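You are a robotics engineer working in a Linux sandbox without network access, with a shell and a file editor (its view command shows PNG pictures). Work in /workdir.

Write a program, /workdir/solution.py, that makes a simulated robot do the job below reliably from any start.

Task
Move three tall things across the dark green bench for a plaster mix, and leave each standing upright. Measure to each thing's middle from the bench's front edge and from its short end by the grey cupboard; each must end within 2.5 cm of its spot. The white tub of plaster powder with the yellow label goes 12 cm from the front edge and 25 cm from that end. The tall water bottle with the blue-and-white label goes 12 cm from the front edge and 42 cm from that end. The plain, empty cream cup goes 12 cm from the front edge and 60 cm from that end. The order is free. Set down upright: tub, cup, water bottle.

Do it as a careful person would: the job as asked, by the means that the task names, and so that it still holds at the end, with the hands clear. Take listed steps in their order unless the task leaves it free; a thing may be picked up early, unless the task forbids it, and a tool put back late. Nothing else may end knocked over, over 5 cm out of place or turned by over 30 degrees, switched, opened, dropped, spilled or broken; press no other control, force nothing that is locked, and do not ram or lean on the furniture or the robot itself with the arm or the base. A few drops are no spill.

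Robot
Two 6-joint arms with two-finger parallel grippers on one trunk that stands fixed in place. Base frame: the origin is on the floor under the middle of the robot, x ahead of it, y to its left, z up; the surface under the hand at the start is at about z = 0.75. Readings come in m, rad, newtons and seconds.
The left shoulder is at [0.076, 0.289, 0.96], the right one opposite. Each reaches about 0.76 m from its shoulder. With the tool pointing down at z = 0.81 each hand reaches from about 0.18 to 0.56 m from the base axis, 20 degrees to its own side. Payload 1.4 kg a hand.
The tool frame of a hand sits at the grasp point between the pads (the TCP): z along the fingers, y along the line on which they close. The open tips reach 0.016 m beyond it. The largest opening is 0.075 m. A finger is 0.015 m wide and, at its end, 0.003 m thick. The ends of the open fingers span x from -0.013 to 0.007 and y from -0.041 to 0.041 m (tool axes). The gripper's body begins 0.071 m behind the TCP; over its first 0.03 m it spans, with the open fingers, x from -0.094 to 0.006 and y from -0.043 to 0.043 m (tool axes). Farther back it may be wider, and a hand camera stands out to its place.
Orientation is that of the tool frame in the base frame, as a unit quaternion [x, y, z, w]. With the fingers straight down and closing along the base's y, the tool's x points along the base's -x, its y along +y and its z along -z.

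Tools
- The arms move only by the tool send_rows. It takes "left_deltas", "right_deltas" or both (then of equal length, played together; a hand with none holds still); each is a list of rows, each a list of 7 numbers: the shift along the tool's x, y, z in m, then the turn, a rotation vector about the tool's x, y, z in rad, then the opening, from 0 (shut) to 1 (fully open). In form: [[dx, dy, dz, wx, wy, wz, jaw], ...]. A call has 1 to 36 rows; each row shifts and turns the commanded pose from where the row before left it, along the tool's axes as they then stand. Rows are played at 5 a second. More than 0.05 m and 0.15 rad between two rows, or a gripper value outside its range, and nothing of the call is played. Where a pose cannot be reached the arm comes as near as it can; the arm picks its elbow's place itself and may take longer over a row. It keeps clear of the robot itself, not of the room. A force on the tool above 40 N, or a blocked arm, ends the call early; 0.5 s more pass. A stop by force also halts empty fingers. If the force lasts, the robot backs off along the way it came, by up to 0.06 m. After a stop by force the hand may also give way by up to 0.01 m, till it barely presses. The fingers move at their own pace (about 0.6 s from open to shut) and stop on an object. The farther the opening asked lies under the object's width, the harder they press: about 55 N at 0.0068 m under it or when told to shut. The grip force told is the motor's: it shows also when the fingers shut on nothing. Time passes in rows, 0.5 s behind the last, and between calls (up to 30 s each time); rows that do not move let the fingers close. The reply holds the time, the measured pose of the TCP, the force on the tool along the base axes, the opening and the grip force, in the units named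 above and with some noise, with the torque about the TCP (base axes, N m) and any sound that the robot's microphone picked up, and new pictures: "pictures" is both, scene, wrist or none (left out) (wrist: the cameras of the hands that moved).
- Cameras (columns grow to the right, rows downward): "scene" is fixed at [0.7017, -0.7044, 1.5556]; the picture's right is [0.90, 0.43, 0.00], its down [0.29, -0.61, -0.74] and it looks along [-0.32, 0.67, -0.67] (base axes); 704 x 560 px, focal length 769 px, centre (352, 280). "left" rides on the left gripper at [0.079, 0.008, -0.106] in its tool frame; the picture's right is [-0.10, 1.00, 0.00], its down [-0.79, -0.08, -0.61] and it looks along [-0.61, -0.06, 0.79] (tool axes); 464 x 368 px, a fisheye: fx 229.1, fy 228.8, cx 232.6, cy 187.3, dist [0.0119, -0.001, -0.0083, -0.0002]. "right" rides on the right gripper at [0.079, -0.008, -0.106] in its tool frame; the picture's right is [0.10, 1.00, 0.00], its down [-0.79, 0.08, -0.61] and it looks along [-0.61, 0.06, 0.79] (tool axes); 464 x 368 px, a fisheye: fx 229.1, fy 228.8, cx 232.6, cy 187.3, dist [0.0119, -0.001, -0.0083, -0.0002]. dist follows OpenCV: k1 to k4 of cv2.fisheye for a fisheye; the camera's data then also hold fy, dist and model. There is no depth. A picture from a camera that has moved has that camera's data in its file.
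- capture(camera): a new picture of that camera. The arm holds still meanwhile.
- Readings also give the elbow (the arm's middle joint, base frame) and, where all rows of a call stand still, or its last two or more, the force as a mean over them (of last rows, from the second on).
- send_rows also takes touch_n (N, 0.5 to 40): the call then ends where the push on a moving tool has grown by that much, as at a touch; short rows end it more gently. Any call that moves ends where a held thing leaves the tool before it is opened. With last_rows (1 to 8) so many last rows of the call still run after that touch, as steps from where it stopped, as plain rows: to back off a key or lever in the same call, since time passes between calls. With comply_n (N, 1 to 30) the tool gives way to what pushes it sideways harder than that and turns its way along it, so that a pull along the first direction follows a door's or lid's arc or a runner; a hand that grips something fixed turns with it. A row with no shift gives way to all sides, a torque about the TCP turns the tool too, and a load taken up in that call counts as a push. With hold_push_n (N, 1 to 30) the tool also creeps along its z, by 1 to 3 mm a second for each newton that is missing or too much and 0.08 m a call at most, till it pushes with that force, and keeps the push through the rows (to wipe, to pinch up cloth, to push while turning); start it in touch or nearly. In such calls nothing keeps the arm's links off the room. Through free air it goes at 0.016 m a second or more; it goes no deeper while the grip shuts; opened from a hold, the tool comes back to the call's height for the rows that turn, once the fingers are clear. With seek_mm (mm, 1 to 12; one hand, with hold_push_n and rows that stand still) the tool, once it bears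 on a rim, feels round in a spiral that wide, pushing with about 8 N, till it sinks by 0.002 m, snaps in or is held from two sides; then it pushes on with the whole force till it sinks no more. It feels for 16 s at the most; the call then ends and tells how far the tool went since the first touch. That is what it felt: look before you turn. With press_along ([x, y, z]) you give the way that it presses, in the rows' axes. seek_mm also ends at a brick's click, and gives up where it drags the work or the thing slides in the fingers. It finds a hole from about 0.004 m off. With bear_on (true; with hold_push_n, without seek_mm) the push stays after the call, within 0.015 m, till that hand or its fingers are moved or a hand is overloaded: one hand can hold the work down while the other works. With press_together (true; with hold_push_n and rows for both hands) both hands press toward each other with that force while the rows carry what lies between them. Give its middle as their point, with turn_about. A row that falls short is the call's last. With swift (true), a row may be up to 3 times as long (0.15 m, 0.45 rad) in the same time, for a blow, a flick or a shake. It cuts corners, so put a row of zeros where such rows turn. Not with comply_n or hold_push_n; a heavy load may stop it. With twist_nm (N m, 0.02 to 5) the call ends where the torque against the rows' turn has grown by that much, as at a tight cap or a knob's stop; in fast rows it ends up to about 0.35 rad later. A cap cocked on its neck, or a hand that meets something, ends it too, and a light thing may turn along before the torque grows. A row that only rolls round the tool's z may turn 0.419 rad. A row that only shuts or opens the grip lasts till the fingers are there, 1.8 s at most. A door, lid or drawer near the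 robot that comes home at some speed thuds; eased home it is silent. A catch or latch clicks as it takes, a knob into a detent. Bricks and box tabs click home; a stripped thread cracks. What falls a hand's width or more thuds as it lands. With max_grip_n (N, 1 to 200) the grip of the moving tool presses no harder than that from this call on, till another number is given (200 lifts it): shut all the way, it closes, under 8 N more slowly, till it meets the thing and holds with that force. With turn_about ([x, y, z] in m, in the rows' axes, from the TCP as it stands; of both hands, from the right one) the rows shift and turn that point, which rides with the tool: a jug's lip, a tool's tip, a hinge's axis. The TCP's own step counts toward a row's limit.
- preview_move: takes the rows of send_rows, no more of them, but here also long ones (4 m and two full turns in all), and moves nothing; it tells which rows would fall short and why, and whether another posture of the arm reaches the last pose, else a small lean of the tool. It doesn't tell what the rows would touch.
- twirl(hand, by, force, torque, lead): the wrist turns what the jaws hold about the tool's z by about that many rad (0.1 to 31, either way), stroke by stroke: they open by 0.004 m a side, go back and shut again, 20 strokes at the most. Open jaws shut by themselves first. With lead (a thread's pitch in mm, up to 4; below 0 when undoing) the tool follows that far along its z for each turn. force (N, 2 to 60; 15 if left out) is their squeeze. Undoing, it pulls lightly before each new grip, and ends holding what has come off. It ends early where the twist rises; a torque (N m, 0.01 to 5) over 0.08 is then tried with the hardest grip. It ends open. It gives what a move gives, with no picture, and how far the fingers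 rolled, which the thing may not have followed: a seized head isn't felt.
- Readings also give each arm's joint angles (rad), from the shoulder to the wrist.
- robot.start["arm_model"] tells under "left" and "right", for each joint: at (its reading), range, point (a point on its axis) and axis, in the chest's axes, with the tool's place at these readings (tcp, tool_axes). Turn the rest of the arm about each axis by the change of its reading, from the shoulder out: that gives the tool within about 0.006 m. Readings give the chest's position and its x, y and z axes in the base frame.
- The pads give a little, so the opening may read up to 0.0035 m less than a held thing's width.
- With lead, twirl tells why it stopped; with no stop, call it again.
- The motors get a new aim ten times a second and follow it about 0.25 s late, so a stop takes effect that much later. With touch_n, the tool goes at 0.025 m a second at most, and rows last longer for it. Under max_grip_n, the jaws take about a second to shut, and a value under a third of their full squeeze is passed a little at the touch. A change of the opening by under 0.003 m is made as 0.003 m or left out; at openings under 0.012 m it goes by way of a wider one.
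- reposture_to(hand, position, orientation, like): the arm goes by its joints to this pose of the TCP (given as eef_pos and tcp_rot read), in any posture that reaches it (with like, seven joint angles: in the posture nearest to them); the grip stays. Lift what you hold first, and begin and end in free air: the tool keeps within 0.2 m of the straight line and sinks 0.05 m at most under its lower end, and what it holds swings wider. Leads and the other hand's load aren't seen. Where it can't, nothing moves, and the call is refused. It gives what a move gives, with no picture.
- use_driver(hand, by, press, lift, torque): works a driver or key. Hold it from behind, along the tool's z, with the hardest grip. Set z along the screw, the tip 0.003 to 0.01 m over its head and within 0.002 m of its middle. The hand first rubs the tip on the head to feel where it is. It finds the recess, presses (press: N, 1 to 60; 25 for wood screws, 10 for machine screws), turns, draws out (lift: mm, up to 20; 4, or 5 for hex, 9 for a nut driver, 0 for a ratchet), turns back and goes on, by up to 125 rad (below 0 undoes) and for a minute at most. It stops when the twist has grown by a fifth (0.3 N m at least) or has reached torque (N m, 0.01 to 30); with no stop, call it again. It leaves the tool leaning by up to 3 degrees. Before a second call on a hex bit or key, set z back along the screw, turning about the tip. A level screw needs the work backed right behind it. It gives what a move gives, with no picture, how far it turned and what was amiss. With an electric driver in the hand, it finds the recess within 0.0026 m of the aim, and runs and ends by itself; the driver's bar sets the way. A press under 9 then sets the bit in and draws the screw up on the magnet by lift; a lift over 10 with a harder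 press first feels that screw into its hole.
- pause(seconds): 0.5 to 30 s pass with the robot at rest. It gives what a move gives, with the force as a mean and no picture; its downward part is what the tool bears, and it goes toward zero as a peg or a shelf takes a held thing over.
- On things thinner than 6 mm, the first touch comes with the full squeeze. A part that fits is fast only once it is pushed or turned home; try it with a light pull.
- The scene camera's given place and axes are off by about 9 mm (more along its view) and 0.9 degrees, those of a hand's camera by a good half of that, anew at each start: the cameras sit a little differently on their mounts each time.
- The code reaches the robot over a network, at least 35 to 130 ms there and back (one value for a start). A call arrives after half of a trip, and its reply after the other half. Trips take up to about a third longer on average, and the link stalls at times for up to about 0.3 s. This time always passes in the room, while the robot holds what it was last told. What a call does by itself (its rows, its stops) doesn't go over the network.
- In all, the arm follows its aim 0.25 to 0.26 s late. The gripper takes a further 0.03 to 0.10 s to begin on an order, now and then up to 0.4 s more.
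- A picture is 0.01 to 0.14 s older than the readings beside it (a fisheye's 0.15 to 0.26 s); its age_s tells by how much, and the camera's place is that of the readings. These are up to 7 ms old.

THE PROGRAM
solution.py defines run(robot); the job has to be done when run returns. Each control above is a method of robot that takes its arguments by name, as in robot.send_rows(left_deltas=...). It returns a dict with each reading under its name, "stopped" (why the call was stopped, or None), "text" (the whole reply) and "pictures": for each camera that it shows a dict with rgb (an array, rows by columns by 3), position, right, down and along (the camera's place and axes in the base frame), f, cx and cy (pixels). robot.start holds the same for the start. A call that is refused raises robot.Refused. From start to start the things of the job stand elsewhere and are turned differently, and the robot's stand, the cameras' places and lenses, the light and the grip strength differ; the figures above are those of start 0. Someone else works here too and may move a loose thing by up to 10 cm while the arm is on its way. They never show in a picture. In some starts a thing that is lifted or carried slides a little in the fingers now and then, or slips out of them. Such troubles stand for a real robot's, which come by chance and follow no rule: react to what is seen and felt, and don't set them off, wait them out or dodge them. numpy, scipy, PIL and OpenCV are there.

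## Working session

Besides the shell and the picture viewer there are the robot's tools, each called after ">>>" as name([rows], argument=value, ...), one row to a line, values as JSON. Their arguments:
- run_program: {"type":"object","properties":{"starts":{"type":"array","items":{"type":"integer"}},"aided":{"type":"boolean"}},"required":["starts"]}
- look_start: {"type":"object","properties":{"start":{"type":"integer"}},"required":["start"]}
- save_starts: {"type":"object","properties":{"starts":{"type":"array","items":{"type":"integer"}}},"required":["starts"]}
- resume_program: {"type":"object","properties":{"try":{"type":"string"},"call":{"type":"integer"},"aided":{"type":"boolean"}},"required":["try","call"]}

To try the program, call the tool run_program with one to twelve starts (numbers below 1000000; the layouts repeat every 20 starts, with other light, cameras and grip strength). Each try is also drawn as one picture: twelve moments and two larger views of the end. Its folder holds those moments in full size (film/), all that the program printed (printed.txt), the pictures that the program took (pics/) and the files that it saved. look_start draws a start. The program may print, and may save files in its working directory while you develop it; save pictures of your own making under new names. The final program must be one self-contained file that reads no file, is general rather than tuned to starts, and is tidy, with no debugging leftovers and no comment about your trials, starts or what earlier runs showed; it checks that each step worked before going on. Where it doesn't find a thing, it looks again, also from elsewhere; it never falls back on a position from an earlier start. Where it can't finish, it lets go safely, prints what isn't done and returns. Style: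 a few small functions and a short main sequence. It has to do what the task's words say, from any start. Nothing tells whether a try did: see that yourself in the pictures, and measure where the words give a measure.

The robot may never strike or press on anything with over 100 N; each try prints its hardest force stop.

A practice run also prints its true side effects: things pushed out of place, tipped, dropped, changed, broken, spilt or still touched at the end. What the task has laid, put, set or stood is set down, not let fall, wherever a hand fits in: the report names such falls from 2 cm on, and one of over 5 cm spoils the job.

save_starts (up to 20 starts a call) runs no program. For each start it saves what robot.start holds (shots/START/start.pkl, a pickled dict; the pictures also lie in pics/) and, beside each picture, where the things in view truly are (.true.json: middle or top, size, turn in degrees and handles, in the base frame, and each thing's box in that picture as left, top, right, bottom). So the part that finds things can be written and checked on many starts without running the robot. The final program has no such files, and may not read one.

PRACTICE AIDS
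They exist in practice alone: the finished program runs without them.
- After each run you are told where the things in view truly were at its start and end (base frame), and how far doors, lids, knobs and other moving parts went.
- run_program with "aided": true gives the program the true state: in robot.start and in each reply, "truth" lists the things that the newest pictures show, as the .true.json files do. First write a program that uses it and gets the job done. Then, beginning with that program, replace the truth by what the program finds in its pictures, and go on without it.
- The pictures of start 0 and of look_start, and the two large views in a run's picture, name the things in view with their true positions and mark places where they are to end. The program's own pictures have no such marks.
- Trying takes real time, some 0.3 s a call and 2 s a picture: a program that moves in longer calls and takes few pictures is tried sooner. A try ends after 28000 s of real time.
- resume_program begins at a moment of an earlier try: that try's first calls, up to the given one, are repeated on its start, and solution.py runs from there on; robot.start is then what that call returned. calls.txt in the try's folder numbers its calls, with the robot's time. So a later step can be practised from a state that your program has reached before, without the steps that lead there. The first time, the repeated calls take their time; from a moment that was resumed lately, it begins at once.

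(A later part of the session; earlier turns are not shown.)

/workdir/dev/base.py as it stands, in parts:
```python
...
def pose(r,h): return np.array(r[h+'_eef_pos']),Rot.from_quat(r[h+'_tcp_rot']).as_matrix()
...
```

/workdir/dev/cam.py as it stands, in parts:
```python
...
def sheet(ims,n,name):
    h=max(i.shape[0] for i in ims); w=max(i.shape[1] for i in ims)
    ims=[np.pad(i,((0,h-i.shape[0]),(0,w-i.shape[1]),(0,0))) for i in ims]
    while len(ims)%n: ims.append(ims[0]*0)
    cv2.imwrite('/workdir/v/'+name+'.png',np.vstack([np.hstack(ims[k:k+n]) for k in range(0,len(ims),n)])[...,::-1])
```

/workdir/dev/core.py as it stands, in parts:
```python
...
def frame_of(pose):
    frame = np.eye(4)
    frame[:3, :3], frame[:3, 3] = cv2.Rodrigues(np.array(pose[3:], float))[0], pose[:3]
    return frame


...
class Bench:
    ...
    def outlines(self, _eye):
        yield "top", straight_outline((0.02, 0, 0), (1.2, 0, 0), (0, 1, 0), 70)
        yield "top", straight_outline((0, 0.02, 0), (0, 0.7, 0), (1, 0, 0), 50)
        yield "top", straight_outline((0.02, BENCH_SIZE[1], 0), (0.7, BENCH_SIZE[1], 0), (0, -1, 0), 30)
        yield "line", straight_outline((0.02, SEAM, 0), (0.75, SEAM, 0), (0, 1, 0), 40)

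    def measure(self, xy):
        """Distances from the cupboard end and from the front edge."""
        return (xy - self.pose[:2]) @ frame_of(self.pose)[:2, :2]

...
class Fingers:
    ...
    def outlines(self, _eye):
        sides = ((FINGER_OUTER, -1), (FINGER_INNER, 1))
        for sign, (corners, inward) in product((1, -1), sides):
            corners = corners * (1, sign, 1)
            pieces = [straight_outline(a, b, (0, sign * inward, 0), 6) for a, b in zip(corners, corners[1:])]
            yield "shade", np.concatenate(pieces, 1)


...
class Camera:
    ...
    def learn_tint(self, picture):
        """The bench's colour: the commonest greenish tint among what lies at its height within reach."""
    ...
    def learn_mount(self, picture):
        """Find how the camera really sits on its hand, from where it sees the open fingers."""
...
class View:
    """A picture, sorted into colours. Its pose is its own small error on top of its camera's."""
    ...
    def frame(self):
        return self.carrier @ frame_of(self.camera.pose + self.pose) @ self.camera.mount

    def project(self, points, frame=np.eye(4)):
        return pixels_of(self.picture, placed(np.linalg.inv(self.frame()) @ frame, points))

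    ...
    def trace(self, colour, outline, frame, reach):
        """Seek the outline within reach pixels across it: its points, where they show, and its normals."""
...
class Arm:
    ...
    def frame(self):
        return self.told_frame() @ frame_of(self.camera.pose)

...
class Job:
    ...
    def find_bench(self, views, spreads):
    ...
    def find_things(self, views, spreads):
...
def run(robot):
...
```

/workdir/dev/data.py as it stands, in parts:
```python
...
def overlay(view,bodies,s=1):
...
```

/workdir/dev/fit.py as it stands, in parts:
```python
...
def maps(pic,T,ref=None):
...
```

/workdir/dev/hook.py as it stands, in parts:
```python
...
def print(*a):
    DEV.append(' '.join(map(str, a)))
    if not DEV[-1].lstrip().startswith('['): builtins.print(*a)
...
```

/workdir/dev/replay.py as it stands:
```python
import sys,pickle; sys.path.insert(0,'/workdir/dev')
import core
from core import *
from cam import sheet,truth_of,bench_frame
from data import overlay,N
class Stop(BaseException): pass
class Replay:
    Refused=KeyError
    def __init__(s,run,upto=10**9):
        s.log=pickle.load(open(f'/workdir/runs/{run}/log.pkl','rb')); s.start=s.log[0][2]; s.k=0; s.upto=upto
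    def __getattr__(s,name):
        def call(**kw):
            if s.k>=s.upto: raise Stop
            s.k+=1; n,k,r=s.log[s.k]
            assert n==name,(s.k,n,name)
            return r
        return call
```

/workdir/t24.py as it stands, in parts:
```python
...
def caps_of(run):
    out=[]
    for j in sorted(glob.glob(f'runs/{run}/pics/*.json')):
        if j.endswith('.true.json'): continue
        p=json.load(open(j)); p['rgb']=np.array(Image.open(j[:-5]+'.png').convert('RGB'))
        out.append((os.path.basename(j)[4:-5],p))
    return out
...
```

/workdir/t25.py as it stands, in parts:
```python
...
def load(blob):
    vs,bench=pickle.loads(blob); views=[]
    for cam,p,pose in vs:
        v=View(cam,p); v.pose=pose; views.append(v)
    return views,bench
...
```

View /workdir/runs/033_start102/film.png

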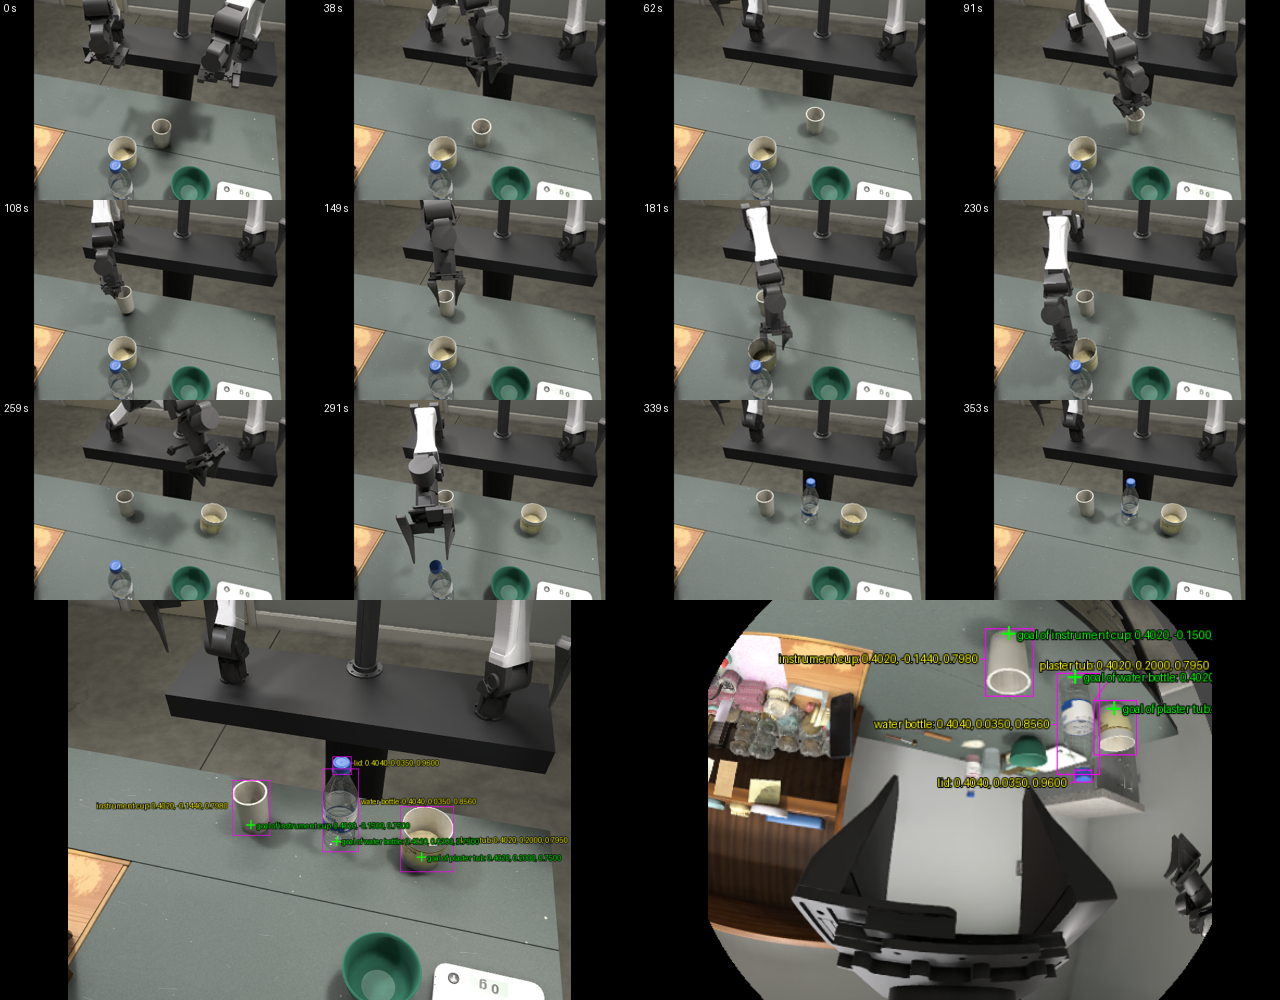

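>>> run_program(starts=[112,113,114,115,116,117,118,119,132,133,134,142])

```text
start 112: the program ran to its end; ended at 305 s after 233 calls; force stops 0; side effects: none; picture: runs/034_start112/film.png
truly, at the start (base frame, m): plaster tub middle [0.506, -0.321, 0.795], turned -140.0 degrees; workbench top [0.393, -0.308, 0.75], turned -135.0 degrees; instrument cup middle [0.532, 0.073, 0.798], turned -34.0 degrees; water bottle middle [0.674, -0.129, 0.856], turned -100.0 degrees; black phone middle [0.412, -0.454, 0.829], turned -91.0 degrees; lid middle [0.674, -0.129, 0.96], turned -100.0 degrees; grey phone stand middle [0.33, -0.53, 0.766], turned -141.0 degrees
truly, at the end (base frame, m): plaster tub middle [0.573, 0.211, 0.795], turned -72.0 degrees; workbench top [0.393, -0.308, 0.75], turned -135.0 degrees; instrument cup middle [0.319, -0.029, 0.798], turned -58.0 degrees; water bottle middle [0.458, 0.09, 0.856], turned -70.0 degrees; white plastic dish middle [0.312, -0.544, 1.067], turned -135.0 degrees; yellow note middle [0.29, -0.547, 1.027], turned -135.0 degrees; black phone middle [0.412, -0.454, 0.829], turned -91.0 degrees; blue job tray middle [0.431, -0.587, 1.074], turned -133.0 degrees; beige note middle [0.209, -0.629, 1.012], turned -135.0 degrees; lid middle [0.458, 0.09, 0.96], turned -70.0 degrees; grey phone stand middle [0.33, -0.53, 0.766], turned -141.0 degrees; cream note middle [0.147, -0.681, 1.012], turned -135.0 degrees; pair of casts in bite middle [0.432, -0.552, 0.78], turned -59.0 degrees; bagged cast middle [0.301, -0.619, 0.796], turned 15.0 degrees; bagged cast middle [0.512, -0.57, 0.845], turned -133.0 degrees; pink wax wad middle [0.383, -0.582, 0.76], turned -150.0 degrees
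truly, parts that move: kitchen scale tare button slides from 0 (shut) to 2 (open) mm: -0 at the start, -0 to -0 on the way, -0 at the end; top bench drawer unit drawer slides from 0 (shut) to 495 (open) mm: 0 at the start, 0 to 0 on the way, 0 at the end; articulator upper arm turns from 0 (shut) to 115 (open) degrees: -0 at the start, -0 to -0 on the way, -0 at the end; second bench drawer unit drawer slides from 0 (shut) to 495 (open) mm: 0 at the start, 0 to 0 on the way, 0 at the end
The tub stands 0.9 cm from its spot.
The bottle stands 1.5 cm from its spot.
The cup stands 0.8 cm from its spot.

start 113: the program ran to its end; ended at 223 s after 179 calls; force stops 0; side effects: none; picture: runs/034_start113/film.png
truly, at the start (base frame, m): plaster tub middle [0.651, -0.248, 0.795], turned -82.0 degrees; workbench top [0.595, -0.39, 0.75], turned -90.0 degrees; instrument cup middle [0.424, -0.123, 0.798], turned -180.0 degrees; water bottle middle [0.725, -0.076, 0.856], turned -145.0 degrees; kitchen scale tare button middle [0.578, 0.175, 0.769], slid to -0.0 (shut 0.0, open 0.002); green mixing bowl middle [0.614, 0.06, 0.788], turned -90.0 degrees; top bench drawer unit drawer middle [0.499, 0.05, 0.636], slid to 0.0 (shut 0.0, open 0.495); lid middle [0.725, -0.076, 0.96], turned -145.0 degrees
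truly, at the end (base frame, m): plaster tub middle [0.35, 0.104, 0.795], turned -23.0 degrees; workbench top [0.595, -0.39, 0.75], turned -90.0 degrees; instrument cup middle [0.349, -0.248, 0.798], turned 163.0 degrees; water bottle middle [0.347, -0.067, 0.856], turned -115.0 degrees; lid middle [0.347, -0.067, 0.96], turned -115.0 degrees
truly, parts that move: kitchen scale tare button slides from 0 (shut) to 2 (open) mm: -0 at the start, -0 to -0 on the way, -0 at the end; top bench drawer unit drawer slides from 0 (shut) to 495 (open) mm: 0 at the start, 0 to 0 on the way, 0 at the end; articulator upper arm turns from 0 (shut) to 115 (open) degrees: -0 at the start, -0 to -0 on the way, -0 at the end; second bench drawer unit drawer slides from 0 (shut) to 495 (open) mm: 0 at the start, 0 to 0 on the way, 0 at the end
The tub stands 0.4 cm from its spot.
The bottle stands 0.2 cm from its spot.
The cup stands 0.1 cm from its spot.

start 114: the program ran to its end; ended at 408 s after 291 calls; force stops 0; side effects: none; picture: runs/034_start114/film.png
truly, at the start (base frame, m): plaster tub middle [0.455, -0.317, 0.795], turned 22.0 degrees; workbench top [0.392, -0.308, 0.75], turned -135.0 degrees; instrument cup middle [0.455, -0.057, 0.798], turned 174.0 degrees; water bottle middle [0.776, -0.258, 0.856], turned 56.0 degrees; black phone middle [0.412, -0.454, 0.829], turned -91.0 degrees; yellow note middle [0.29, -0.547, 1.027], turned -135.0 degrees; white plastic dish middle [0.312, -0.544, 1.067], turned -135.0 degrees; grey phone stand middle [0.33, -0.53, 0.766], turned -141.0 degrees; plaster mixing spatula middle [0.645, -0.33, 0.755], turned -135.0 degrees; pair of casts in bite middle [0.431, -0.552, 0.78], turned -59.0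 degrees; bagged cast middle [0.512, -0.57, 0.845], turned -133.0 degrees; pink wax wad middle [0.383, -0.582, 0.76], turned -150.0 degrees; bagged cast middle [0.508, -0.573, 0.807], turned 45.0 degrees; lid middle [0.776, -0.258, 0.96], turned 56.0 degrees; beige note middle [0.209, -0.629, 1.012], turned -135.0 degrees
truly, at the end (base frame, m): plaster tub middle [0.568, 0.21, 0.795], turned 93.0 degrees; workbench top [0.392, -0.308, 0.75], turned -135.0 degrees; instrument cup middle [0.324, -0.029, 0.798], turned 164.0 degrees; water bottle middle [0.458, 0.089, 0.856], turned 97.0 degrees; white plastic dish middle [0.312, -0.544, 1.067], turned -135.0 degrees; yellow note middle [0.29, -0.547, 1.027], turned -135.0 degrees; black phone middle [0.412, -0.454, 0.829], turned -91.0 degrees; blue job tray middle [0.431, -0.587, 1.074], turned -133.0 degrees; beige note middle [0.209, -0.629, 1.012], turned -135.0 degrees; lid middle [0.458, 0.089, 0.96], turned 97.0 degrees; grey phone stand middle [0.33, -0.53, 0.766], turned -141.0 degrees; yellow study cast middle [0.288, -0.684, 1.074], turned -145.0 degrees; cream note middle [0.147, -0.681, 1.012], turned -135.0 degrees; pair of casts in bite middle [0.431, -0.552, 0.78], turned -59.0 degrees; bagged cast middle [0.301, -0.619, 0.796], turned 15.0 degrees; bagged cast middle [0.512, -0.57, 0.845], turned -133.0 degrees
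truly, parts that move: top bench drawer unit drawer slides from 0 (shut) to 495 (open) mm: 0 at the start, 0 to 0 on the way, 0 at the end; kitchen scale tare button slides from 0 (shut) to 2 (open) mm: -0 at the start, -0 to -0 on the way, -0 at the end; articulator upper arm turns from 0 (shut) to 115 (open) degrees: -0 at the start, -0 to -0 on the way, -0 at the end; second bench drawer unit drawer slides from 0 (shut) to 495 (open) mm: 0 at the start, 0 to 0 on the way, 0 at the end
The tub stands 0.4 cm from its spot.
The bottle stands 1.5 cm from its spot.
The cup stands 1.0 cm from its spot.

start 115: the program ran to its end; ended at 246 s after 189 calls; force stops 0; side effects: none; picture: runs/034_start115/film.png
truly, at the start (base frame, m): plaster tub middle [0.589, -0.172, 0.795], turned 77.0 degrees; workbench top [0.595, -0.34, 0.75], turned -90.0 degrees; instrument cup middle [0.465, 0.032, 0.798], turned 104.0 degrees; water bottle middle [0.66, -0.002, 0.856], turned -71.0 degrees; green mixing bowl middle [0.58, 0.165, 0.788], turned -90.0 degrees; lid middle [0.66, -0.002, 0.96], turned -71.0 degrees; kitchen scale tare button middle [0.544, 0.28, 0.769], slid to -0.0 (shut 0.0, open 0.002); top bench drawer unit drawer middle [0.499, 0.1, 0.636], slid to 0.0 (shut 0.0, open 0.495)
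truly, at the end (base frame, m): plaster tub middle [0.351, 0.149, 0.795], turned 117.0 degrees; workbench top [0.595, -0.34, 0.75], turned -90.0 degrees; instrument cup middle [0.349, -0.2, 0.798], turned 85.0 degrees; water bottle middle [0.352, -0.021, 0.856], turned -53.0 degrees; lid middle [0.352, -0.021, 0.96], turned -53.0 degrees; kitchen scale tare button middle [0.544, 0.28, 0.769], slid to -0.0 (shut 0.0, open 0.002)
truly, parts that move: kitchen scale tare button slides from 0 (shut) to 2 (open) mm: -0 at the start, -0 to -0 on the way, -0 at the end; top bench drawer unit drawer slides from 0 (shut) to 495 (open) mm: 0 at the start, 0 to 0 on the way, 0 at the end; articulator upper arm turns from 0 (shut) to 115 (open) degrees: -0 at the start, -0 to -0 on the way, -0 at the end; second bench drawer unit drawer slides from 0 (shut) to 495 (open) mm: 0 at the start, 0 to 0 on the way, 0 at the end; third bench drawer unit drawer slides from 0 (shut) to 495 (open) mm: 0 at the start, 0 to 0 on the way, 0 at the end
The tub stands 0.3 cm from its spot.
The bottle stands 0.4 cm from its spot.
The cup stands 0.0 cm from its spot.

start 116: the program ran to its end; ended at 302 s after 220 calls; force stops 0; side effects: none; picture: runs/034_start116/film.png
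truly, at the start (base frame, m): plaster tub middle [0.494, -0.166, 0.795], turned 20.0 degrees; workbench top [0.595, -0.39, 0.75], turned -90.0 degrees; instrument cup middle [0.379, -0.034, 0.798], turned 143.0 degrees; water bottle middle [0.722, -0.107, 0.856], turned 50.0 degrees; green mixing bowl middle [0.58, 0.095, 0.788], turned -90.0 degrees; kitchen scale tare button middle [0.544, 0.21, 0.769], slid to -0.0 (shut 0.0, open 0.002); top bench drawer unit drawer middle [0.499, 0.05, 0.636], slid to 0.0 (shut 0.0, open 0.495); lid middle [0.722, -0.107, 0.96], turned 50.0 degrees
truly, at the end (base frame, m): plaster tub middle [0.351, 0.096, 0.795], turned 53.0 degrees; workbench top [0.595, -0.39, 0.75], turned -90.0 degrees; instrument cup middle [0.35, -0.249, 0.798], turned 109.0 degrees; water bottle middle [0.35, -0.067, 0.856], turned 73.0 degrees; lid middle [0.35, -0.067, 0.96], turned 73.0 degrees; kitchen scale tare button middle [0.544, 0.21, 0.769], slid to -0.0 (shut 0.0, open 0.002)
truly, parts that move: kitchen scale tare button slides from 0 (shut) to 2 (open) mm: -0 at the start, -0 to -0 on the way, -0 at the end; top bench drawer unit drawer slides from 0 (shut) to 495 (open) mm: 0 at the start, 0 to 0 on the way, 0 at the end; articulator upper arm turns from 0 (shut) to 115 (open) degrees: -0 at the start, -0 to -0 on the way, -0 at the end; second bench drawer unit drawer slides from 0 (shut) to 495 (open) mm: 0 at the start, 0 to 0 on the way, 0 at the end
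Starting over: the tub has slid in the fingers.
The tub stands 0.5 cm from its spot.
The bottle stands 0.2 cm from its spot.
The cup stands 0.2 cm from its spot.

start 117: the program ran to its end; ended at 230 s after 182 calls; force stops 0; side effects: none; picture: runs/034_start117/film.png
truly, at the start (base frame, m): plaster tub middle [0.434, -0.237, 0.795], turned -10.0 degrees; workbench top [0.595, -0.34, 0.75], turned -90.0 degrees; instrument cup middle [0.474, -0.01, 0.798], turned 61.0 degrees; water bottle middle [0.68, -0.059, 0.856], turned 15.0 degrees; green mixing bowl middle [0.537, 0.11, 0.788], turned -90.0 degrees; kitchen scale tare button middle [0.501, 0.225, 0.769], slid to -0.0 (shut 0.0, open 0.002); lid middle [0.68, -0.059, 0.96], turned 15.0 degrees; top bench drawer unit drawer middle [0.499, 0.1, 0.636], slid to 0.0 (shut 0.0, open 0.495); articulator upper arm middle [0.658, 0.16, 0.804], turned to -0.0 degrees (shut 0.0, open 115.0); kitchen scale middle [0.587, 0.28, 0.759], turned -90.0 degrees
truly, at the end (base frame, m): plaster tub middle [0.347, 0.149, 0.795], turned 40.0 degrees; workbench top [0.595, -0.34, 0.75], turned -90.0 degrees; instrument cup middle [0.351, -0.2, 0.798], turned 41.0 degrees; water bottle middle [0.349, -0.017, 0.856], turned 40.0 degrees; lid middle [0.349, -0.017, 0.96], turned 40.0 degrees; kitchen scale tare button middle [0.501, 0.225, 0.769], slid to -0.0 (shut 0.0, open 0.002); kitchen scale middle [0.587, 0.28, 0.759], turned -90.0 degrees
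truly, parts that move: kitchen scale tare button slides from 0 (shut) to 2 (open) mm: -0 at the start, -0 to -0 on the way, -0 at the end; top bench drawer unit drawer slides from 0 (shut) to 495 (open) mm: 0 at the start, 0 to 0 on the way, 0 at the end; articulator upper arm turns from 0 (shut) to 115 (open) degrees: -0 at the start, -0 to -0 on the way, -0 at the end; second bench drawer unit drawer slides from 0 (shut) to 495 (open) mm: 0 at the start, 0 to 0 on the way, 0 at the end
The tub stands 0.2 cm from its spot.
The bottle stands 0.2 cm from its spot.
The cup stands 0.3 cm from its spot.

start 118: the program ran to its end; ended at 228 s after 188 calls; force stops 0; side effects: none; picture: runs/034_start118/film.png
truly, at the start (base frame, m): plaster tub middle [0.558, -0.359, 0.795], turned 83.0 degrees; workbench top [0.595, -0.39, 0.75], turned -90.0 degrees; instrument cup middle [0.39, -0.169, 0.798], turned 145.0 degrees; water bottle middle [0.659, -0.138, 0.856], turned 80.0 degrees; green mixing bowl middle [0.48, 0.06, 0.788], turned -90.0 degrees; kitchen scale tare button middle [0.444, 0.175, 0.769], slid to -0.0 (shut 0.0, open 0.002); articulator upper arm middle [0.601, 0.11, 0.804], turned to -0.0 degrees (shut 0.0, open 115.0); lid middle [0.659, -0.138, 0.96], turned 80.0 degrees; kitchen scale middle [0.53, 0.23, 0.759], turned -90.0 degrees; brass hinge articulator middle [0.615, 0.11, 0.785], turned -90.0 degrees; water beaker middle [0.64, 0.03, 0.798], turned -90.0 degrees
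truly, at the end (base frame, m): plaster tub middle [0.347, 0.091, 0.795], turned 145.0 degrees; workbench top [0.595, -0.39, 0.75], turned -90.0 degrees; instrument cup middle [0.347, -0.244, 0.798], turned 131.0 degrees; water bottle middle [0.351, -0.078, 0.856], turned 104.0 degrees; lid middle [0.351, -0.078, 0.96], turned 104.0 degrees; kitchen scale tare button middle [0.444, 0.175, 0.769], slid to -0.0 (shut 0.0, open 0.002); kitchen scale middle [0.53, 0.23, 0.759], turned -90.0 degrees
truly, parts that move: kitchen scale tare button slides from 0 (shut) to 2 (open) mm: -0 at the start, -0 to -0 on the way, -0 at the end; articulator upper arm turns from 0 (shut) to 115 (open) degrees: -0 at the start, -0 to -0 on the way, -0 at the end; top bench drawer unit drawer slides from 0 (shut) to 495 (open) mm: 0 at the start, 0 to 0 on the way, 0 at the end; second bench drawer unit drawer slides from 0 (shut) to 495 (open) mm: 0 at the start, 0 to 0 on the way, 0 at the end
The tub stands 0.9 cm from its spot.
The bottle stands 0.9 cm from its spot.
The cup stands 0.6 cm from its spot.

start 119: the program ran to its end; ended at 240 s after 187 calls; force stops 0; side effects: none; picture: runs/034_start119/film.png
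truly, at the start (base frame, m): plaster tub middle [0.594, -0.301, 0.795], turned 91.0 degrees; workbench top [0.645, -0.34, 0.75], turned -90.0 degrees; instrument cup middle [0.486, -0.101, 0.798], turned -167.0 degrees; water bottle middle [0.681, -0.037, 0.856], turned 146.0 degrees; green mixing bowl middle [0.529, 0.11, 0.788], turned -90.0 degrees; kitchen scale tare button middle [0.493, 0.225, 0.769], slid to -0.0 (shut 0.0, open 0.002); articulator upper arm middle [0.65, 0.16, 0.804], turned to -0.0 degrees (shut 0.0, open 115.0); kitchen scale middle [0.579, 0.28, 0.759], turned -90.0 degrees; lid middle [0.681, -0.037, 0.96], turned 146.0 degrees; brass hinge articulator middle [0.664, 0.16, 0.785], turned -90.0 degrees; top bench drawer unit drawer middle [0.549, 0.1, 0.636], slid to 0.0 (shut 0.0, open 0.495); water beaker middle [0.689, 0.08, 0.798], turned -90.0 degrees
truly, at the end (base frame, m): plaster tub middle [0.407, 0.147, 0.795], turned 148.0 degrees; workbench top [0.645, -0.34, 0.75], turned -90.0 degrees; instrument cup middle [0.398, -0.199, 0.798], turned -177.0 degrees; water bottle middle [0.407, -0.016, 0.856], turned 170.0 degrees; lid middle [0.407, -0.016, 0.96], turned 170.0 degrees; kitchen scale tare button middle [0.493, 0.225, 0.769], slid to -0.0 (shut 0.0, open 0.002); kitchen scale middle [0.579, 0.28, 0.759], turned -90.0 degrees
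truly, parts that move: kitchen scale tare button slides from 0 (shut) to 2 (open) mm: -0 at the start, -0 to -0 on the way, -0 at the end; articulator upper arm turns from 0 (shut) to 115 (open) degrees: -0 at the start, -0 to -0 on the way, -0 at the end; top bench drawer unit drawer slides from 0 (shut) to 495 (open) mm: 0 at the start, 0 to 0 on the way, 0 at the end; second bench drawer unit drawer slides from 0 (shut) to 495 (open) mm: 0 at the start, 0 to 0 on the way, 0 at the end
The tub stands 0.8 cm from its spot.
The bottle stands 0.9 cm from its spot.
The cup stands 0.2 cm from its spot.

start 132: the program ran to its end; ended at 292 s after 229 calls; force stops 0; side effects: none; picture: runs/034_start132/film.png
truly, at the start (base frame, m): plaster tub middle [0.506, -0.321, 0.795], turned -140.0 degrees; workbench top [0.392, -0.308, 0.75], turned -135.0 degrees; instrument cup middle [0.532, 0.073, 0.798], turned -34.0 degrees; water bottle middle [0.674, -0.129, 0.856], turned -100.0 degrees; black phone middle [0.412, -0.454, 0.829], turned -91.0 degrees; lid middle [0.674, -0.129, 0.96], turned -100.0 degrees; white plastic dish middle [0.312, -0.544, 1.067], turned -135.0 degrees
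truly, at the end (base frame, m): plaster tub middle [0.572, 0.21, 0.795], turned -74.0 degrees; workbench top [0.392, -0.308, 0.75], turned -135.0 degrees; instrument cup middle [0.319, -0.029, 0.798], turned -58.0 degrees; water bottle middle [0.457, 0.087, 0.856], turned -70.0 degrees; white plastic dish middle [0.312, -0.544, 1.067], turned -135.0 degrees; yellow note middle [0.29, -0.547, 1.027], turned -135.0 degrees; black phone middle [0.412, -0.454, 0.829], turned -91.0 degrees; blue job tray middle [0.431, -0.587, 1.074], turned -133.0 degrees; beige note middle [0.209, -0.629, 1.012], turned -135.0 degrees; lid middle [0.457, 0.087, 0.96], turned -70.0 degrees; grey phone stand middle [0.33, -0.53, 0.766], turned -141.0 degrees; yellow study cast middle [0.288, -0.684, 1.074], turned -145.0 degrees; cream note middle [0.147, -0.681, 1.012], turned -135.0 degrees; pair of casts in bite middle [0.431, -0.552, 0.78], turned -59.0 degrees; bagged cast middle [0.301, -0.619, 0.796], turned 15.0 degrees; bagged cast middle [0.512, -0.57, 0.845], turned -133.0 degrees
truly, parts that move: kitchen scale tare button slides from 0 (shut) to 2 (open) mm: -0 at the start, -0 to -0 on the way, -0 at the end; top bench drawer unit drawer slides from 0 (shut) to 495 (open) mm: 0 at the start, 0 to 0 on the way, 0 at the end; articulator upper arm turns from 0 (shut) to 115 (open) degrees: -0 at the start, -0 to -0 on the way, -0 at the end; second bench drawer unit drawer slides from 0 (shut) to 495 (open) mm: 0 at the start, 0 to 0 on the way, 0 at the end
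The tub stands 0.8 cm from its spot.
The bottle stands 1.4 cm from its spot.
The cup stands 0.7 cm from its spot.

start 133: the program ran to its end; ended at 229 s after 179 calls; force stops 0; side effects: none; picture: runs/034_start133/film.png
truly, at the start (base frame, m): plaster tub middle [0.651, -0.248, 0.795], turned -82.0 degrees; workbench top [0.595, -0.39, 0.75], turned -90.0 degrees; instrument cup middle [0.424, -0.123, 0.798], turned -180.0 degrees; water bottle middle [0.725, -0.076, 0.856], turned -145.0 degrees; green mixing bowl middle [0.614, 0.06, 0.788], turned -90.0 degrees; kitchen scale tare button middle [0.578, 0.175, 0.769], slid to -0.0 (shut 0.0, open 0.002); top bench drawer unit drawer middle [0.499, 0.05, 0.636], slid to 0.0 (shut 0.0, open 0.495)
truly, at the end (base frame, m): plaster tub middle [0.349, 0.101, 0.795], turned -24.0 degrees; workbench top [0.595, -0.39, 0.75], turned -90.0 degrees; instrument cup middle [0.354, -0.246, 0.798], turned 159.0 degrees; water bottle middle [0.351, -0.068, 0.856], turned -125.0 degrees; lid middle [0.351, -0.068, 0.96], turned -125.0 degrees
truly, parts that move: kitchen scale tare button slides from 0 (shut) to 2 (open) mm: -0 at the start, -0 to -0 on the way, -0 at the end; top bench drawer unit drawer slides from 0 (shut) to 495 (open) mm: 0 at the start, 0 to 0 on the way, 0 at the end; articulator upper arm turns from 0 (shut) to 115 (open) degrees: -0 at the start, -0 to -0 on the way, -0 at the end; second bench drawer unit drawer slides from 0 (shut) to 495 (open) mm: 0 at the start, 0 to 0 on the way, 0 at the end
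Starting over: the cup has slid in the fingers.
The tub stands 0.1 cm from its spot.
The bottle stands 0.3 cm from its spot.
The cup stands 0.5 cm from its spot.

start 134: the program ran to its end; ended at 458 s after 322 calls; force stops 0; side effects: none; picture: runs/034_start134/film.png
truly, at the start (base frame, m): plaster tub middle [0.455, -0.317, 0.795], turned 22.0 degrees; workbench top [0.392, -0.308, 0.75], turned -135.0 degrees; instrument cup middle [0.455, -0.057, 0.798], turned 174.0 degrees; water bottle middle [0.776, -0.258, 0.856], turned 56.0 degrees; black phone middle [0.412, -0.454, 0.829], turned -91.0 degrees; yellow note middle [0.29, -0.547, 1.027], turned -135.0 degrees; white plastic dish middle [0.312, -0.544, 1.067], turned -135.0 degrees; grey phone stand middle [0.33, -0.53, 0.766], turned -141.0 degrees; plaster mixing spatula middle [0.645, -0.33, 0.755], turned -135.0 degrees; pair of casts in bite middle [0.431, -0.552, 0.78], turned -59.0 degrees; bagged cast middle [0.512, -0.57, 0.845], turned -133.0 degrees; lid middle [0.776, -0.258, 0.96], turned 56.0 degrees; pink wax wad middle [0.383, -0.582, 0.76], turned -150.0 degrees
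truly, at the end (base frame, m): plaster tub middle [0.567, 0.211, 0.795], turned 91.0 degrees; workbench top [0.392, -0.308, 0.75], turned -135.0 degrees; instrument cup middle [0.321, -0.03, 0.798], turned 167.0 degrees; water bottle middle [0.445, 0.091, 0.856], turned 97.0 degrees; white plastic dish middle [0.312, -0.544, 1.067], turned -135.0 degrees; yellow note middle [0.29, -0.547, 1.027], turned -135.0 degrees; black phone middle [0.412, -0.454, 0.829], turned -91.0 degrees; blue job tray middle [0.431, -0.587, 1.074], turned -133.0 degrees; lid middle [0.445, 0.091, 0.96], turned 97.0 degrees; beige note middle [0.209, -0.629, 1.012], turned -135.0 degrees; grey phone stand middle [0.33, -0.53, 0.766], turned -141.0 degrees; cream note middle [0.147, -0.681, 1.012], turned -135.0 degrees; pair of casts in bite middle [0.431, -0.552, 0.78], turned -59.0 degrees; bagged cast middle [0.301, -0.619, 0.796], turned 15.0 degrees; bagged cast middle [0.512, -0.57, 0.845], turned -133.0 degrees; pink wax wad middle [0.383, -0.582, 0.76], turned -150.0 degrees
truly, parts that move: top bench drawer unit drawer slides from 0 (shut) to 495 (open) mm: 0 at the start, 0 to 0 on the way, 0 at the end; articulator upper arm turns from 0 (shut) to 115 (open) degrees: -0 at the start, -0 to -0 on the way, -0 at the end; kitchen scale tare button slides from 0 (shut) to 2 (open) mm: -0 at the start, -0 to -0 on the way, -0 at the end; second bench drawer unit drawer slides from 0 (shut) to 495 (open) mm: 0 at the start, 0 to 0 on the way, 0 at the end
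Looking again: the bottle is not seen standing upright.
The tub stands 0.3 cm from its spot.
The bottle stands 0.2 cm from its spot.
The cup stands 0.8 cm from its spot.

start 142: the program ran to its end; ended at 236 s after 188 calls; force stops 0; side effects: none; picture: runs/034_start142/film.png
truly, at the start (base frame, m): plaster tub middle [0.622, -0.078, 0.795], turned -3.0 degrees; workbench top [0.645, -0.29, 0.75], turned -90.0 degrees; instrument cup middle [0.51, 0.028, 0.798], turned -86.0 degrees; water bottle middle [0.743, -0.039, 0.856], turned 26.0 degrees; green mixing bowl middle [0.684, 0.16, 0.788], turned -90.0 degrees; lid middle [0.743, -0.039, 0.96], turned 26.0 degrees; top bench drawer unit drawer middle [0.549, 0.15, 0.636], slid to 0.0 (shut 0.0, open 0.495)
truly, at the end (base frame, m): plaster tub middle [0.398, 0.198, 0.795], turned 38.0 degrees; workbench top [0.645, -0.29, 0.75], turned -90.0 degrees; instrument cup middle [0.398, -0.148, 0.798], turned -98.0 degrees; water bottle middle [0.407, 0.039, 0.856], turned 50.0 degrees; lid middle [0.407, 0.039, 0.96], turned 50.0 degrees
truly, parts that move: top bench drawer unit drawer slides from 0 (shut) to 495 (open) mm: 0 at the start, 0 to 0 on the way, 0 at the end; kitchen scale tare button slides from 0 (shut) to 2 (open) mm: -0 at the start, -0 to -0 on the way, -0 at the end; articulator upper arm turns from 0 (shut) to 115 (open) degrees: -0 at the start, -0 to -0 on the way, -0 at the end; second bench drawer unit drawer slides from 0 (shut) to 495 (open) mm: 0 at the start, 0 to 0 on the way, 0 at the end
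The tub stands 0.2 cm from its spot.
The bottle stands 1.1 cm from its spot.
The cup stands 0.1 cm from its spot.
```

```bash
cd /workdir; cat t25.py t24.py | head -90; cat runs/034_start134/printed.txt; ls runs/034_start134/pics | grep png | head -40 | tr '\n' ' '
```

```text
import sys,glob,os; sys.path.insert(0,'dev')
os.environ['OMP_NUM_THREADS']='1'; os.environ['OPENBLAS_NUM_THREADS']='1'
from replay import *
cv2.setNumThreads(1)
def load(blob):
    vs,bench=pickle.loads(blob); views=[]
    for cam,p,pose in vs:
        v=View(cam,p); v.pose=pose; views.append(v)
    return views,bench
def one(f):
    blobs=pickle.load(open(f,'rb')); lines=[]
    for k in (0,-1):
        views,bench=load(blobs[k])
        allowed=(bench.inside(CELLS)>0.02)&(bench.away_from(BOARD,CELLS)>0.02)
        allowed&=np.any([np.hypot(CELLS[:,0]-.06,CELLS[:,1]-y)<REACH for y in (.3,-.3)],0)
        s=f'{f[3:-4]} {k:2d}'
        for t in things_of_the_job():
            score,fits=np.where(allowed,likeness(t,views),0),[]
            for _ in range(3):
                cell=score.argmax(); g=replace(t,pose=np.r_[CELLS[cell],BENCH_Z,0,0,0])
                sup=align(views,[g],{g:(0.02,0.02,0,0,0,0)},(10,6,4))[g,0]
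                fits.append((score[cell]*sup,score[cell],sup,g.pose)); score[np.linalg.norm(CELLS-CELLS[cell],axis=1)<0.06]=0
            fits.sort(key=lambda x:-x[0]); fits=fits[:1]+[x for x in fits if np.linalg.norm(x[3][:2]-fits[0][3][:2])>0.03]+[(0,0,0,np.zeros(6))]; t.pose=fits[0][3]
            allowed&=np.linalg.norm(CELLS-t.pose[:2],axis=1)>t.radius+0.02
            far=lambda p:min(np.hypot(p[0]-.06,p[1]-y) for y in (.3,-.3))
            s+=f' | {t.name} x{fits[0][0]/max(fits[1][0],1):.1f} '+' '.join(f'({100*bench.measure(p[:2])[0]:.0f},{100*bench.measure(p[:2])[1]:.0f} r{100*far(p):.0f} {a:.1f}*{b})' for _,a,b,p in fits[:2])
        lines.append(s)
    return '\n'.join(lines)
if __name__=='__main__':
    from multiprocessing import Pool
    for x in Pool(2).imap(one,sorted(glob.glob('sv/*.pkl'))): print(x)
# margins between the true candidate and the best false one, over first and last surveys of logged runs
import sys,glob,json,os; sys.path.insert(0,'dev')
os.environ['OMP_NUM_THREADS']='1'; os.environ['OPENBLAS_NUM_THREADS']='1'
from replay import *
from PIL import Image
cv2.setNumThreads(1)
def caps_of(run):
    out=[]
    for j in sorted(glob.glob(f'runs/{run}/pics/*.json')):
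        if j.endswith('.true.json'): continue
        p=json.load(open(j)); p['rgb']=np.array(Image.open(j[:-5]+'.png').convert('RGB'))
        out.append((os.path.basename(j)[4:-5],p))
    return out
def one(run):
    class R: pass
    caps=caps_of(run); r=R(); start=pickle.load(open(f"shots/{run.split('start')[1]}/start.pkl",'rb')); r.start=start
    job=Job(r); caps=caps[3:]
    job.scene.learn_tint(r.start['pictures']['scene'])
    for a,(n,p) in zip(job.arms,caps[:2]): a.camera.learn_tint(p); a.camera.learn_mount(p)
    cams={'scene':job.scene,**{a.hand:a.camera for a in job.arms}}
    names=[n for n,p in caps]; pat=['left']*3+['right']*3+['scene']
    idx=[i for i in range(len(names)) if names[i:i+7]==pat]
    out=[]
    for i in idx:
        views=[View(cams[n],p) for n,p in caps[i:i+7]]
        sp={o:o.spread for v in views for o in (v,v.camera)}
        job.find_bench(views,sp)
        out.append(pickle.dumps(([(v.camera,v.picture,v.pose) for v in views],job.bench)))
        job.find_things(views,sp)
    pickle.dump(out,open(f'sv/{run}.pkl','wb'))
    return run,len(idx)
if __name__=='__main__':
    os.makedirs('sv',exist_ok=True)
    from multiprocessing import Pool
    for x in Pool(int(sys.argv[1])).imap(one,sys.argv[2:]): print(x)
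Looking again: the bottle is not seen standing upright.
The tub stands 0.3 cm from its spot.
The bottle stands 0.2 cm from its spot.
The cup stands 0.8 cm from its spot.
000_left.png 000_right.png 000_scene.png 002_left.png 004_right.png 007_left.png 009_left.png 012_left.png 014_right.png 016_right.png 019_right.png 020_scene.png 023_scene.png 024_right.png 026_scene.png 027_right.png 028_left.png 034_left.png 038_left.png 042_left.png 044_left.png 046_left.png 049_left.png 050_scene.png 051_right.png 053_left.png 054_scene.png 055_right.png 057_left.png 058_scene.png 059_right.png 061_left.png 063_left.png 068_left.png 075_left.png 077_left.png 080_left.png 082_right.png 084_right.png 087_right.png 
```

>>> save_starts(starts=[134,114,112,132])

```text
shots/134: start.pkl, pics/000_scene.true.json, pics/000_right.true.json, pics/000_left.true.json
shots/114: start.pkl, pics/000_scene.true.json, pics/000_right.true.json, pics/000_left.true.json
shots/112: start.pkl, pics/000_scene.true.json, pics/000_right.true.json, pics/000_left.true.json
shots/132: start.pkl, pics/000_scene.true.json, pics/000_right.true.json, pics/000_left.true.json
```

```bash
cd /workdir && cat > t32.py <<'EOF'
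import sys,re; sys.path.insert(0,'dev')
from t24 import *
def go(run):
    class R: pass
    caps=caps_of(run); r=R(); r.start=pickle.load(open(f"shots/{run.split('start')[1]}/start.pkl",'rb'))
    job=Job(r); caps=caps[3:]
    job.scene.learn_tint(r.start['pictures']['scene'])
    for a,(n,p) in zip(job.arms,caps[:2]): a.camera.learn_tint(p); a.camera.learn_mount(p)
    cams={'scene':job.scene,**{a.hand:a.camera for a in job.arms}}
    s=''.join(n[0] for n,p in caps); out=[run]
    for m in re.finditer('llllrrrrs|lllrrrs',s):
        views=[View(cams[n],p) for n,p in caps[m.start():m.end()]]
        sp={o:o.spread for v in views for o in (v,v.camera)}
        job.find_bench(views,sp); S={}
        def al(*a): x=_a(*a); S['s']=x; return x
        core.align=al
        try: job.find_things(views,sp)
        except Mishap as e: out.append(str(e))
        core.align=_a
        per=[[len(v.trace(*next(t.outlines((np.linalg.inv(frame_of(t.pose))@v.frame())[:3,3])),frame_of(t.pose),3)[0]) for v in views] for t in job.things[1:2]]
        out.append(f'{len(views)} '+' '.join('%d,%d/%d'%(*np.round(100*job.bench.measure(t.pose[:2])),S['s'][t,0]) for t in job.things)+f' {per}')
        if len(out)<5 and run.endswith('134'): pickle.dump(([(v.camera,v.picture,v.pose) for v in views],job.bench,job.things),open(f'/tmp/s{len(out)}.pkl','wb'))
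    return '\n'.join(out)
_a=core.align
if __name__=='__main__':
    from multiprocessing import Pool
    for x in Pool(2).imap(go,sys.argv[1:]): print(x,flush=True)
EOF
python3 t32.py 034_start134 034_start114 034_start112 034_start132
```

```text
034_start134
7 70,42/337 43,60/75 52,23/321 [[0, 0, 0, 0, 0, 21, 56]]
7 70,42/343 43,60/55 59,12/325 [[0, 0, 0, 0, 0, 0, 56]]
7 49,23/331 43,60/60 59,12/329 [[0, 0, 0, 0, 6, 0, 56]]
the bottle is not seen standing upright
7 25,12/308 43,60/54 59,12/325 [[0, 0, 0, 0, 0, 0, 56]]
9 25,12/379 43,60/79 59,12/413 [[0, 0, 26, 0, 0, 0, 0, 0, 56]]
7 25,12/262 41,13/256 59,12/324 [[0, 56, 56, 0, 56, 56, 47]]
7 25,12/278 42,12/256 59,12/325 [[0, 56, 56, 0, 56, 56, 51]]
034_start114
7 70,42/339 43,60/141 52,23/309 [[0, 38, 0, 0, 0, 52, 56]]
7 70,42/345 44,60/106 59,12/330 [[0, 33, 0, 0, 0, 22, 56]]
7 67,46/342 44,60/111 59,12/326 [[0, 35, 0, 0, 0, 26, 56]]
7 46,20/309 43,60/115 59,12/309 [[0, 36, 0, 0, 0, 28, 56]]
7 25,12/285 43,60/116 59,12/325 [[0, 37, 0, 0, 0, 27, 56]]
7 25,12/271 41,13/281 59,12/312 [[25, 56, 41, 0, 56, 56, 56]]
034_start112
7 67,46/353 41,44/184 37,20/320 [[0, 22, 0, 0, 56, 56, 56]]
7 67,46/352 42,44/190 60,12/321 [[0, 26, 0, 0, 56, 56, 56]]
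7 47,26/315 42,44/188 60,12/315 [[0, 24, 0, 0, 56, 56, 56]]
7 24,13/292 41,44/193 59,12/313 [[0, 28, 0, 0, 56, 56, 56]]
7 24,13/268 41,13/269 59,12/311 [[0, 56, 56, 0, 56, 56, 56]]
034_start132
7 67,46/319 42,44/198 37,20/339 [[0, 32, 0, 0, 56, 56, 56]]
7 67,46/317 42,44/229 60,12/277 [[0, 32, 0, 32, 56, 56, 56]]
7 48,23/321 42,44/231 59,12/282 [[0, 34, 0, 29, 56, 56, 56]]
7 25,13/302 41,44/229 59,12/277 [[0, 34, 0, 27, 56, 56, 56]]
7 25,13/285 41,13/297 59,12/273 [[21, 56, 56, 0, 56, 56, 56]]
```

```bash
cd /workdir && cat dev/replay.py; cat > t33.py <<'EOF'
import sys; sys.path.insert(0,'dev')
from t24 import *
vs,bench,things=pickle.load(open('/tmp/s3.pkl','rb'))
t=things[1]; print(t.pose)
ims=[];ims2=[]
for cam,p,pose in vs:
    v=View(cam,p); v.pose=pose
    c=v.project(t.pose[:3]+np.array([[0,0,0.2]]))[0]; print(cam.name,c.round(),np.round(cam.tint,2))
    x,y=np.clip(np.rint(c).astype(int),25,np.array(p['rgb'].shape[1::-1])-25)
    o=overlay(v,[t],4)[4*(y-25):4*(y+25),4*(x-25):4*(x+25)]; ims.append(o)
    b=v.maps['blue']; b=np.dstack([np.where(np.isnan(b),0.5,b),np.nan_to_num(b),np.nan_to_num(b)]); ims2.append(cv2.resize((255*b).astype(np.uint8),None,fx=4,fy=4,interpolation=0)[4*(y-25):4*(y+25),4*(x-25):4*(x+25)])
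sheet(ims+ims2,len(ims),'a')
EOF
python3 t33.py; ls -t v | head -3
```

```text
import sys,pickle; sys.path.insert(0,'/workdir/dev')
import core
from core import *
from cam import sheet,truth_of,bench_frame
from data import overlay,N
class Stop(BaseException): pass
class Replay:
    Refused=KeyError
    def __init__(s,run,upto=10**9):
        s.log=pickle.load(open(f'/workdir/runs/{run}/log.pkl','rb')); s.start=s.log[0][2]; s.k=0; s.upto=upto
    def __getattr__(s,name):
        def call(**kw):
            if s.k>=s.upto: raise Stop
            s.k+=1; n,k,r=s.log[s.k]
            assert n==name,(s.k,n,name)
            return r
        return call
[ 0.7788 -0.2538  0.75    0.      0.      0.    ]
left [164. 290.] [-0.11  0.    4.95]
left [178. 205.] [-0.11  0.    4.95]
left [160. 195.] [-0.11  0.    4.95]
right [101. 254.] [-0.07 -0.01  4.98]
right [164. 186.] [-0.07 -0.01  4.98]
right [154. 162.] [-0.07 -0.01  4.98]
scene [113. 358.] [-0.03 -0.03  5.09]
a.png
yellow.png
bench.png
```

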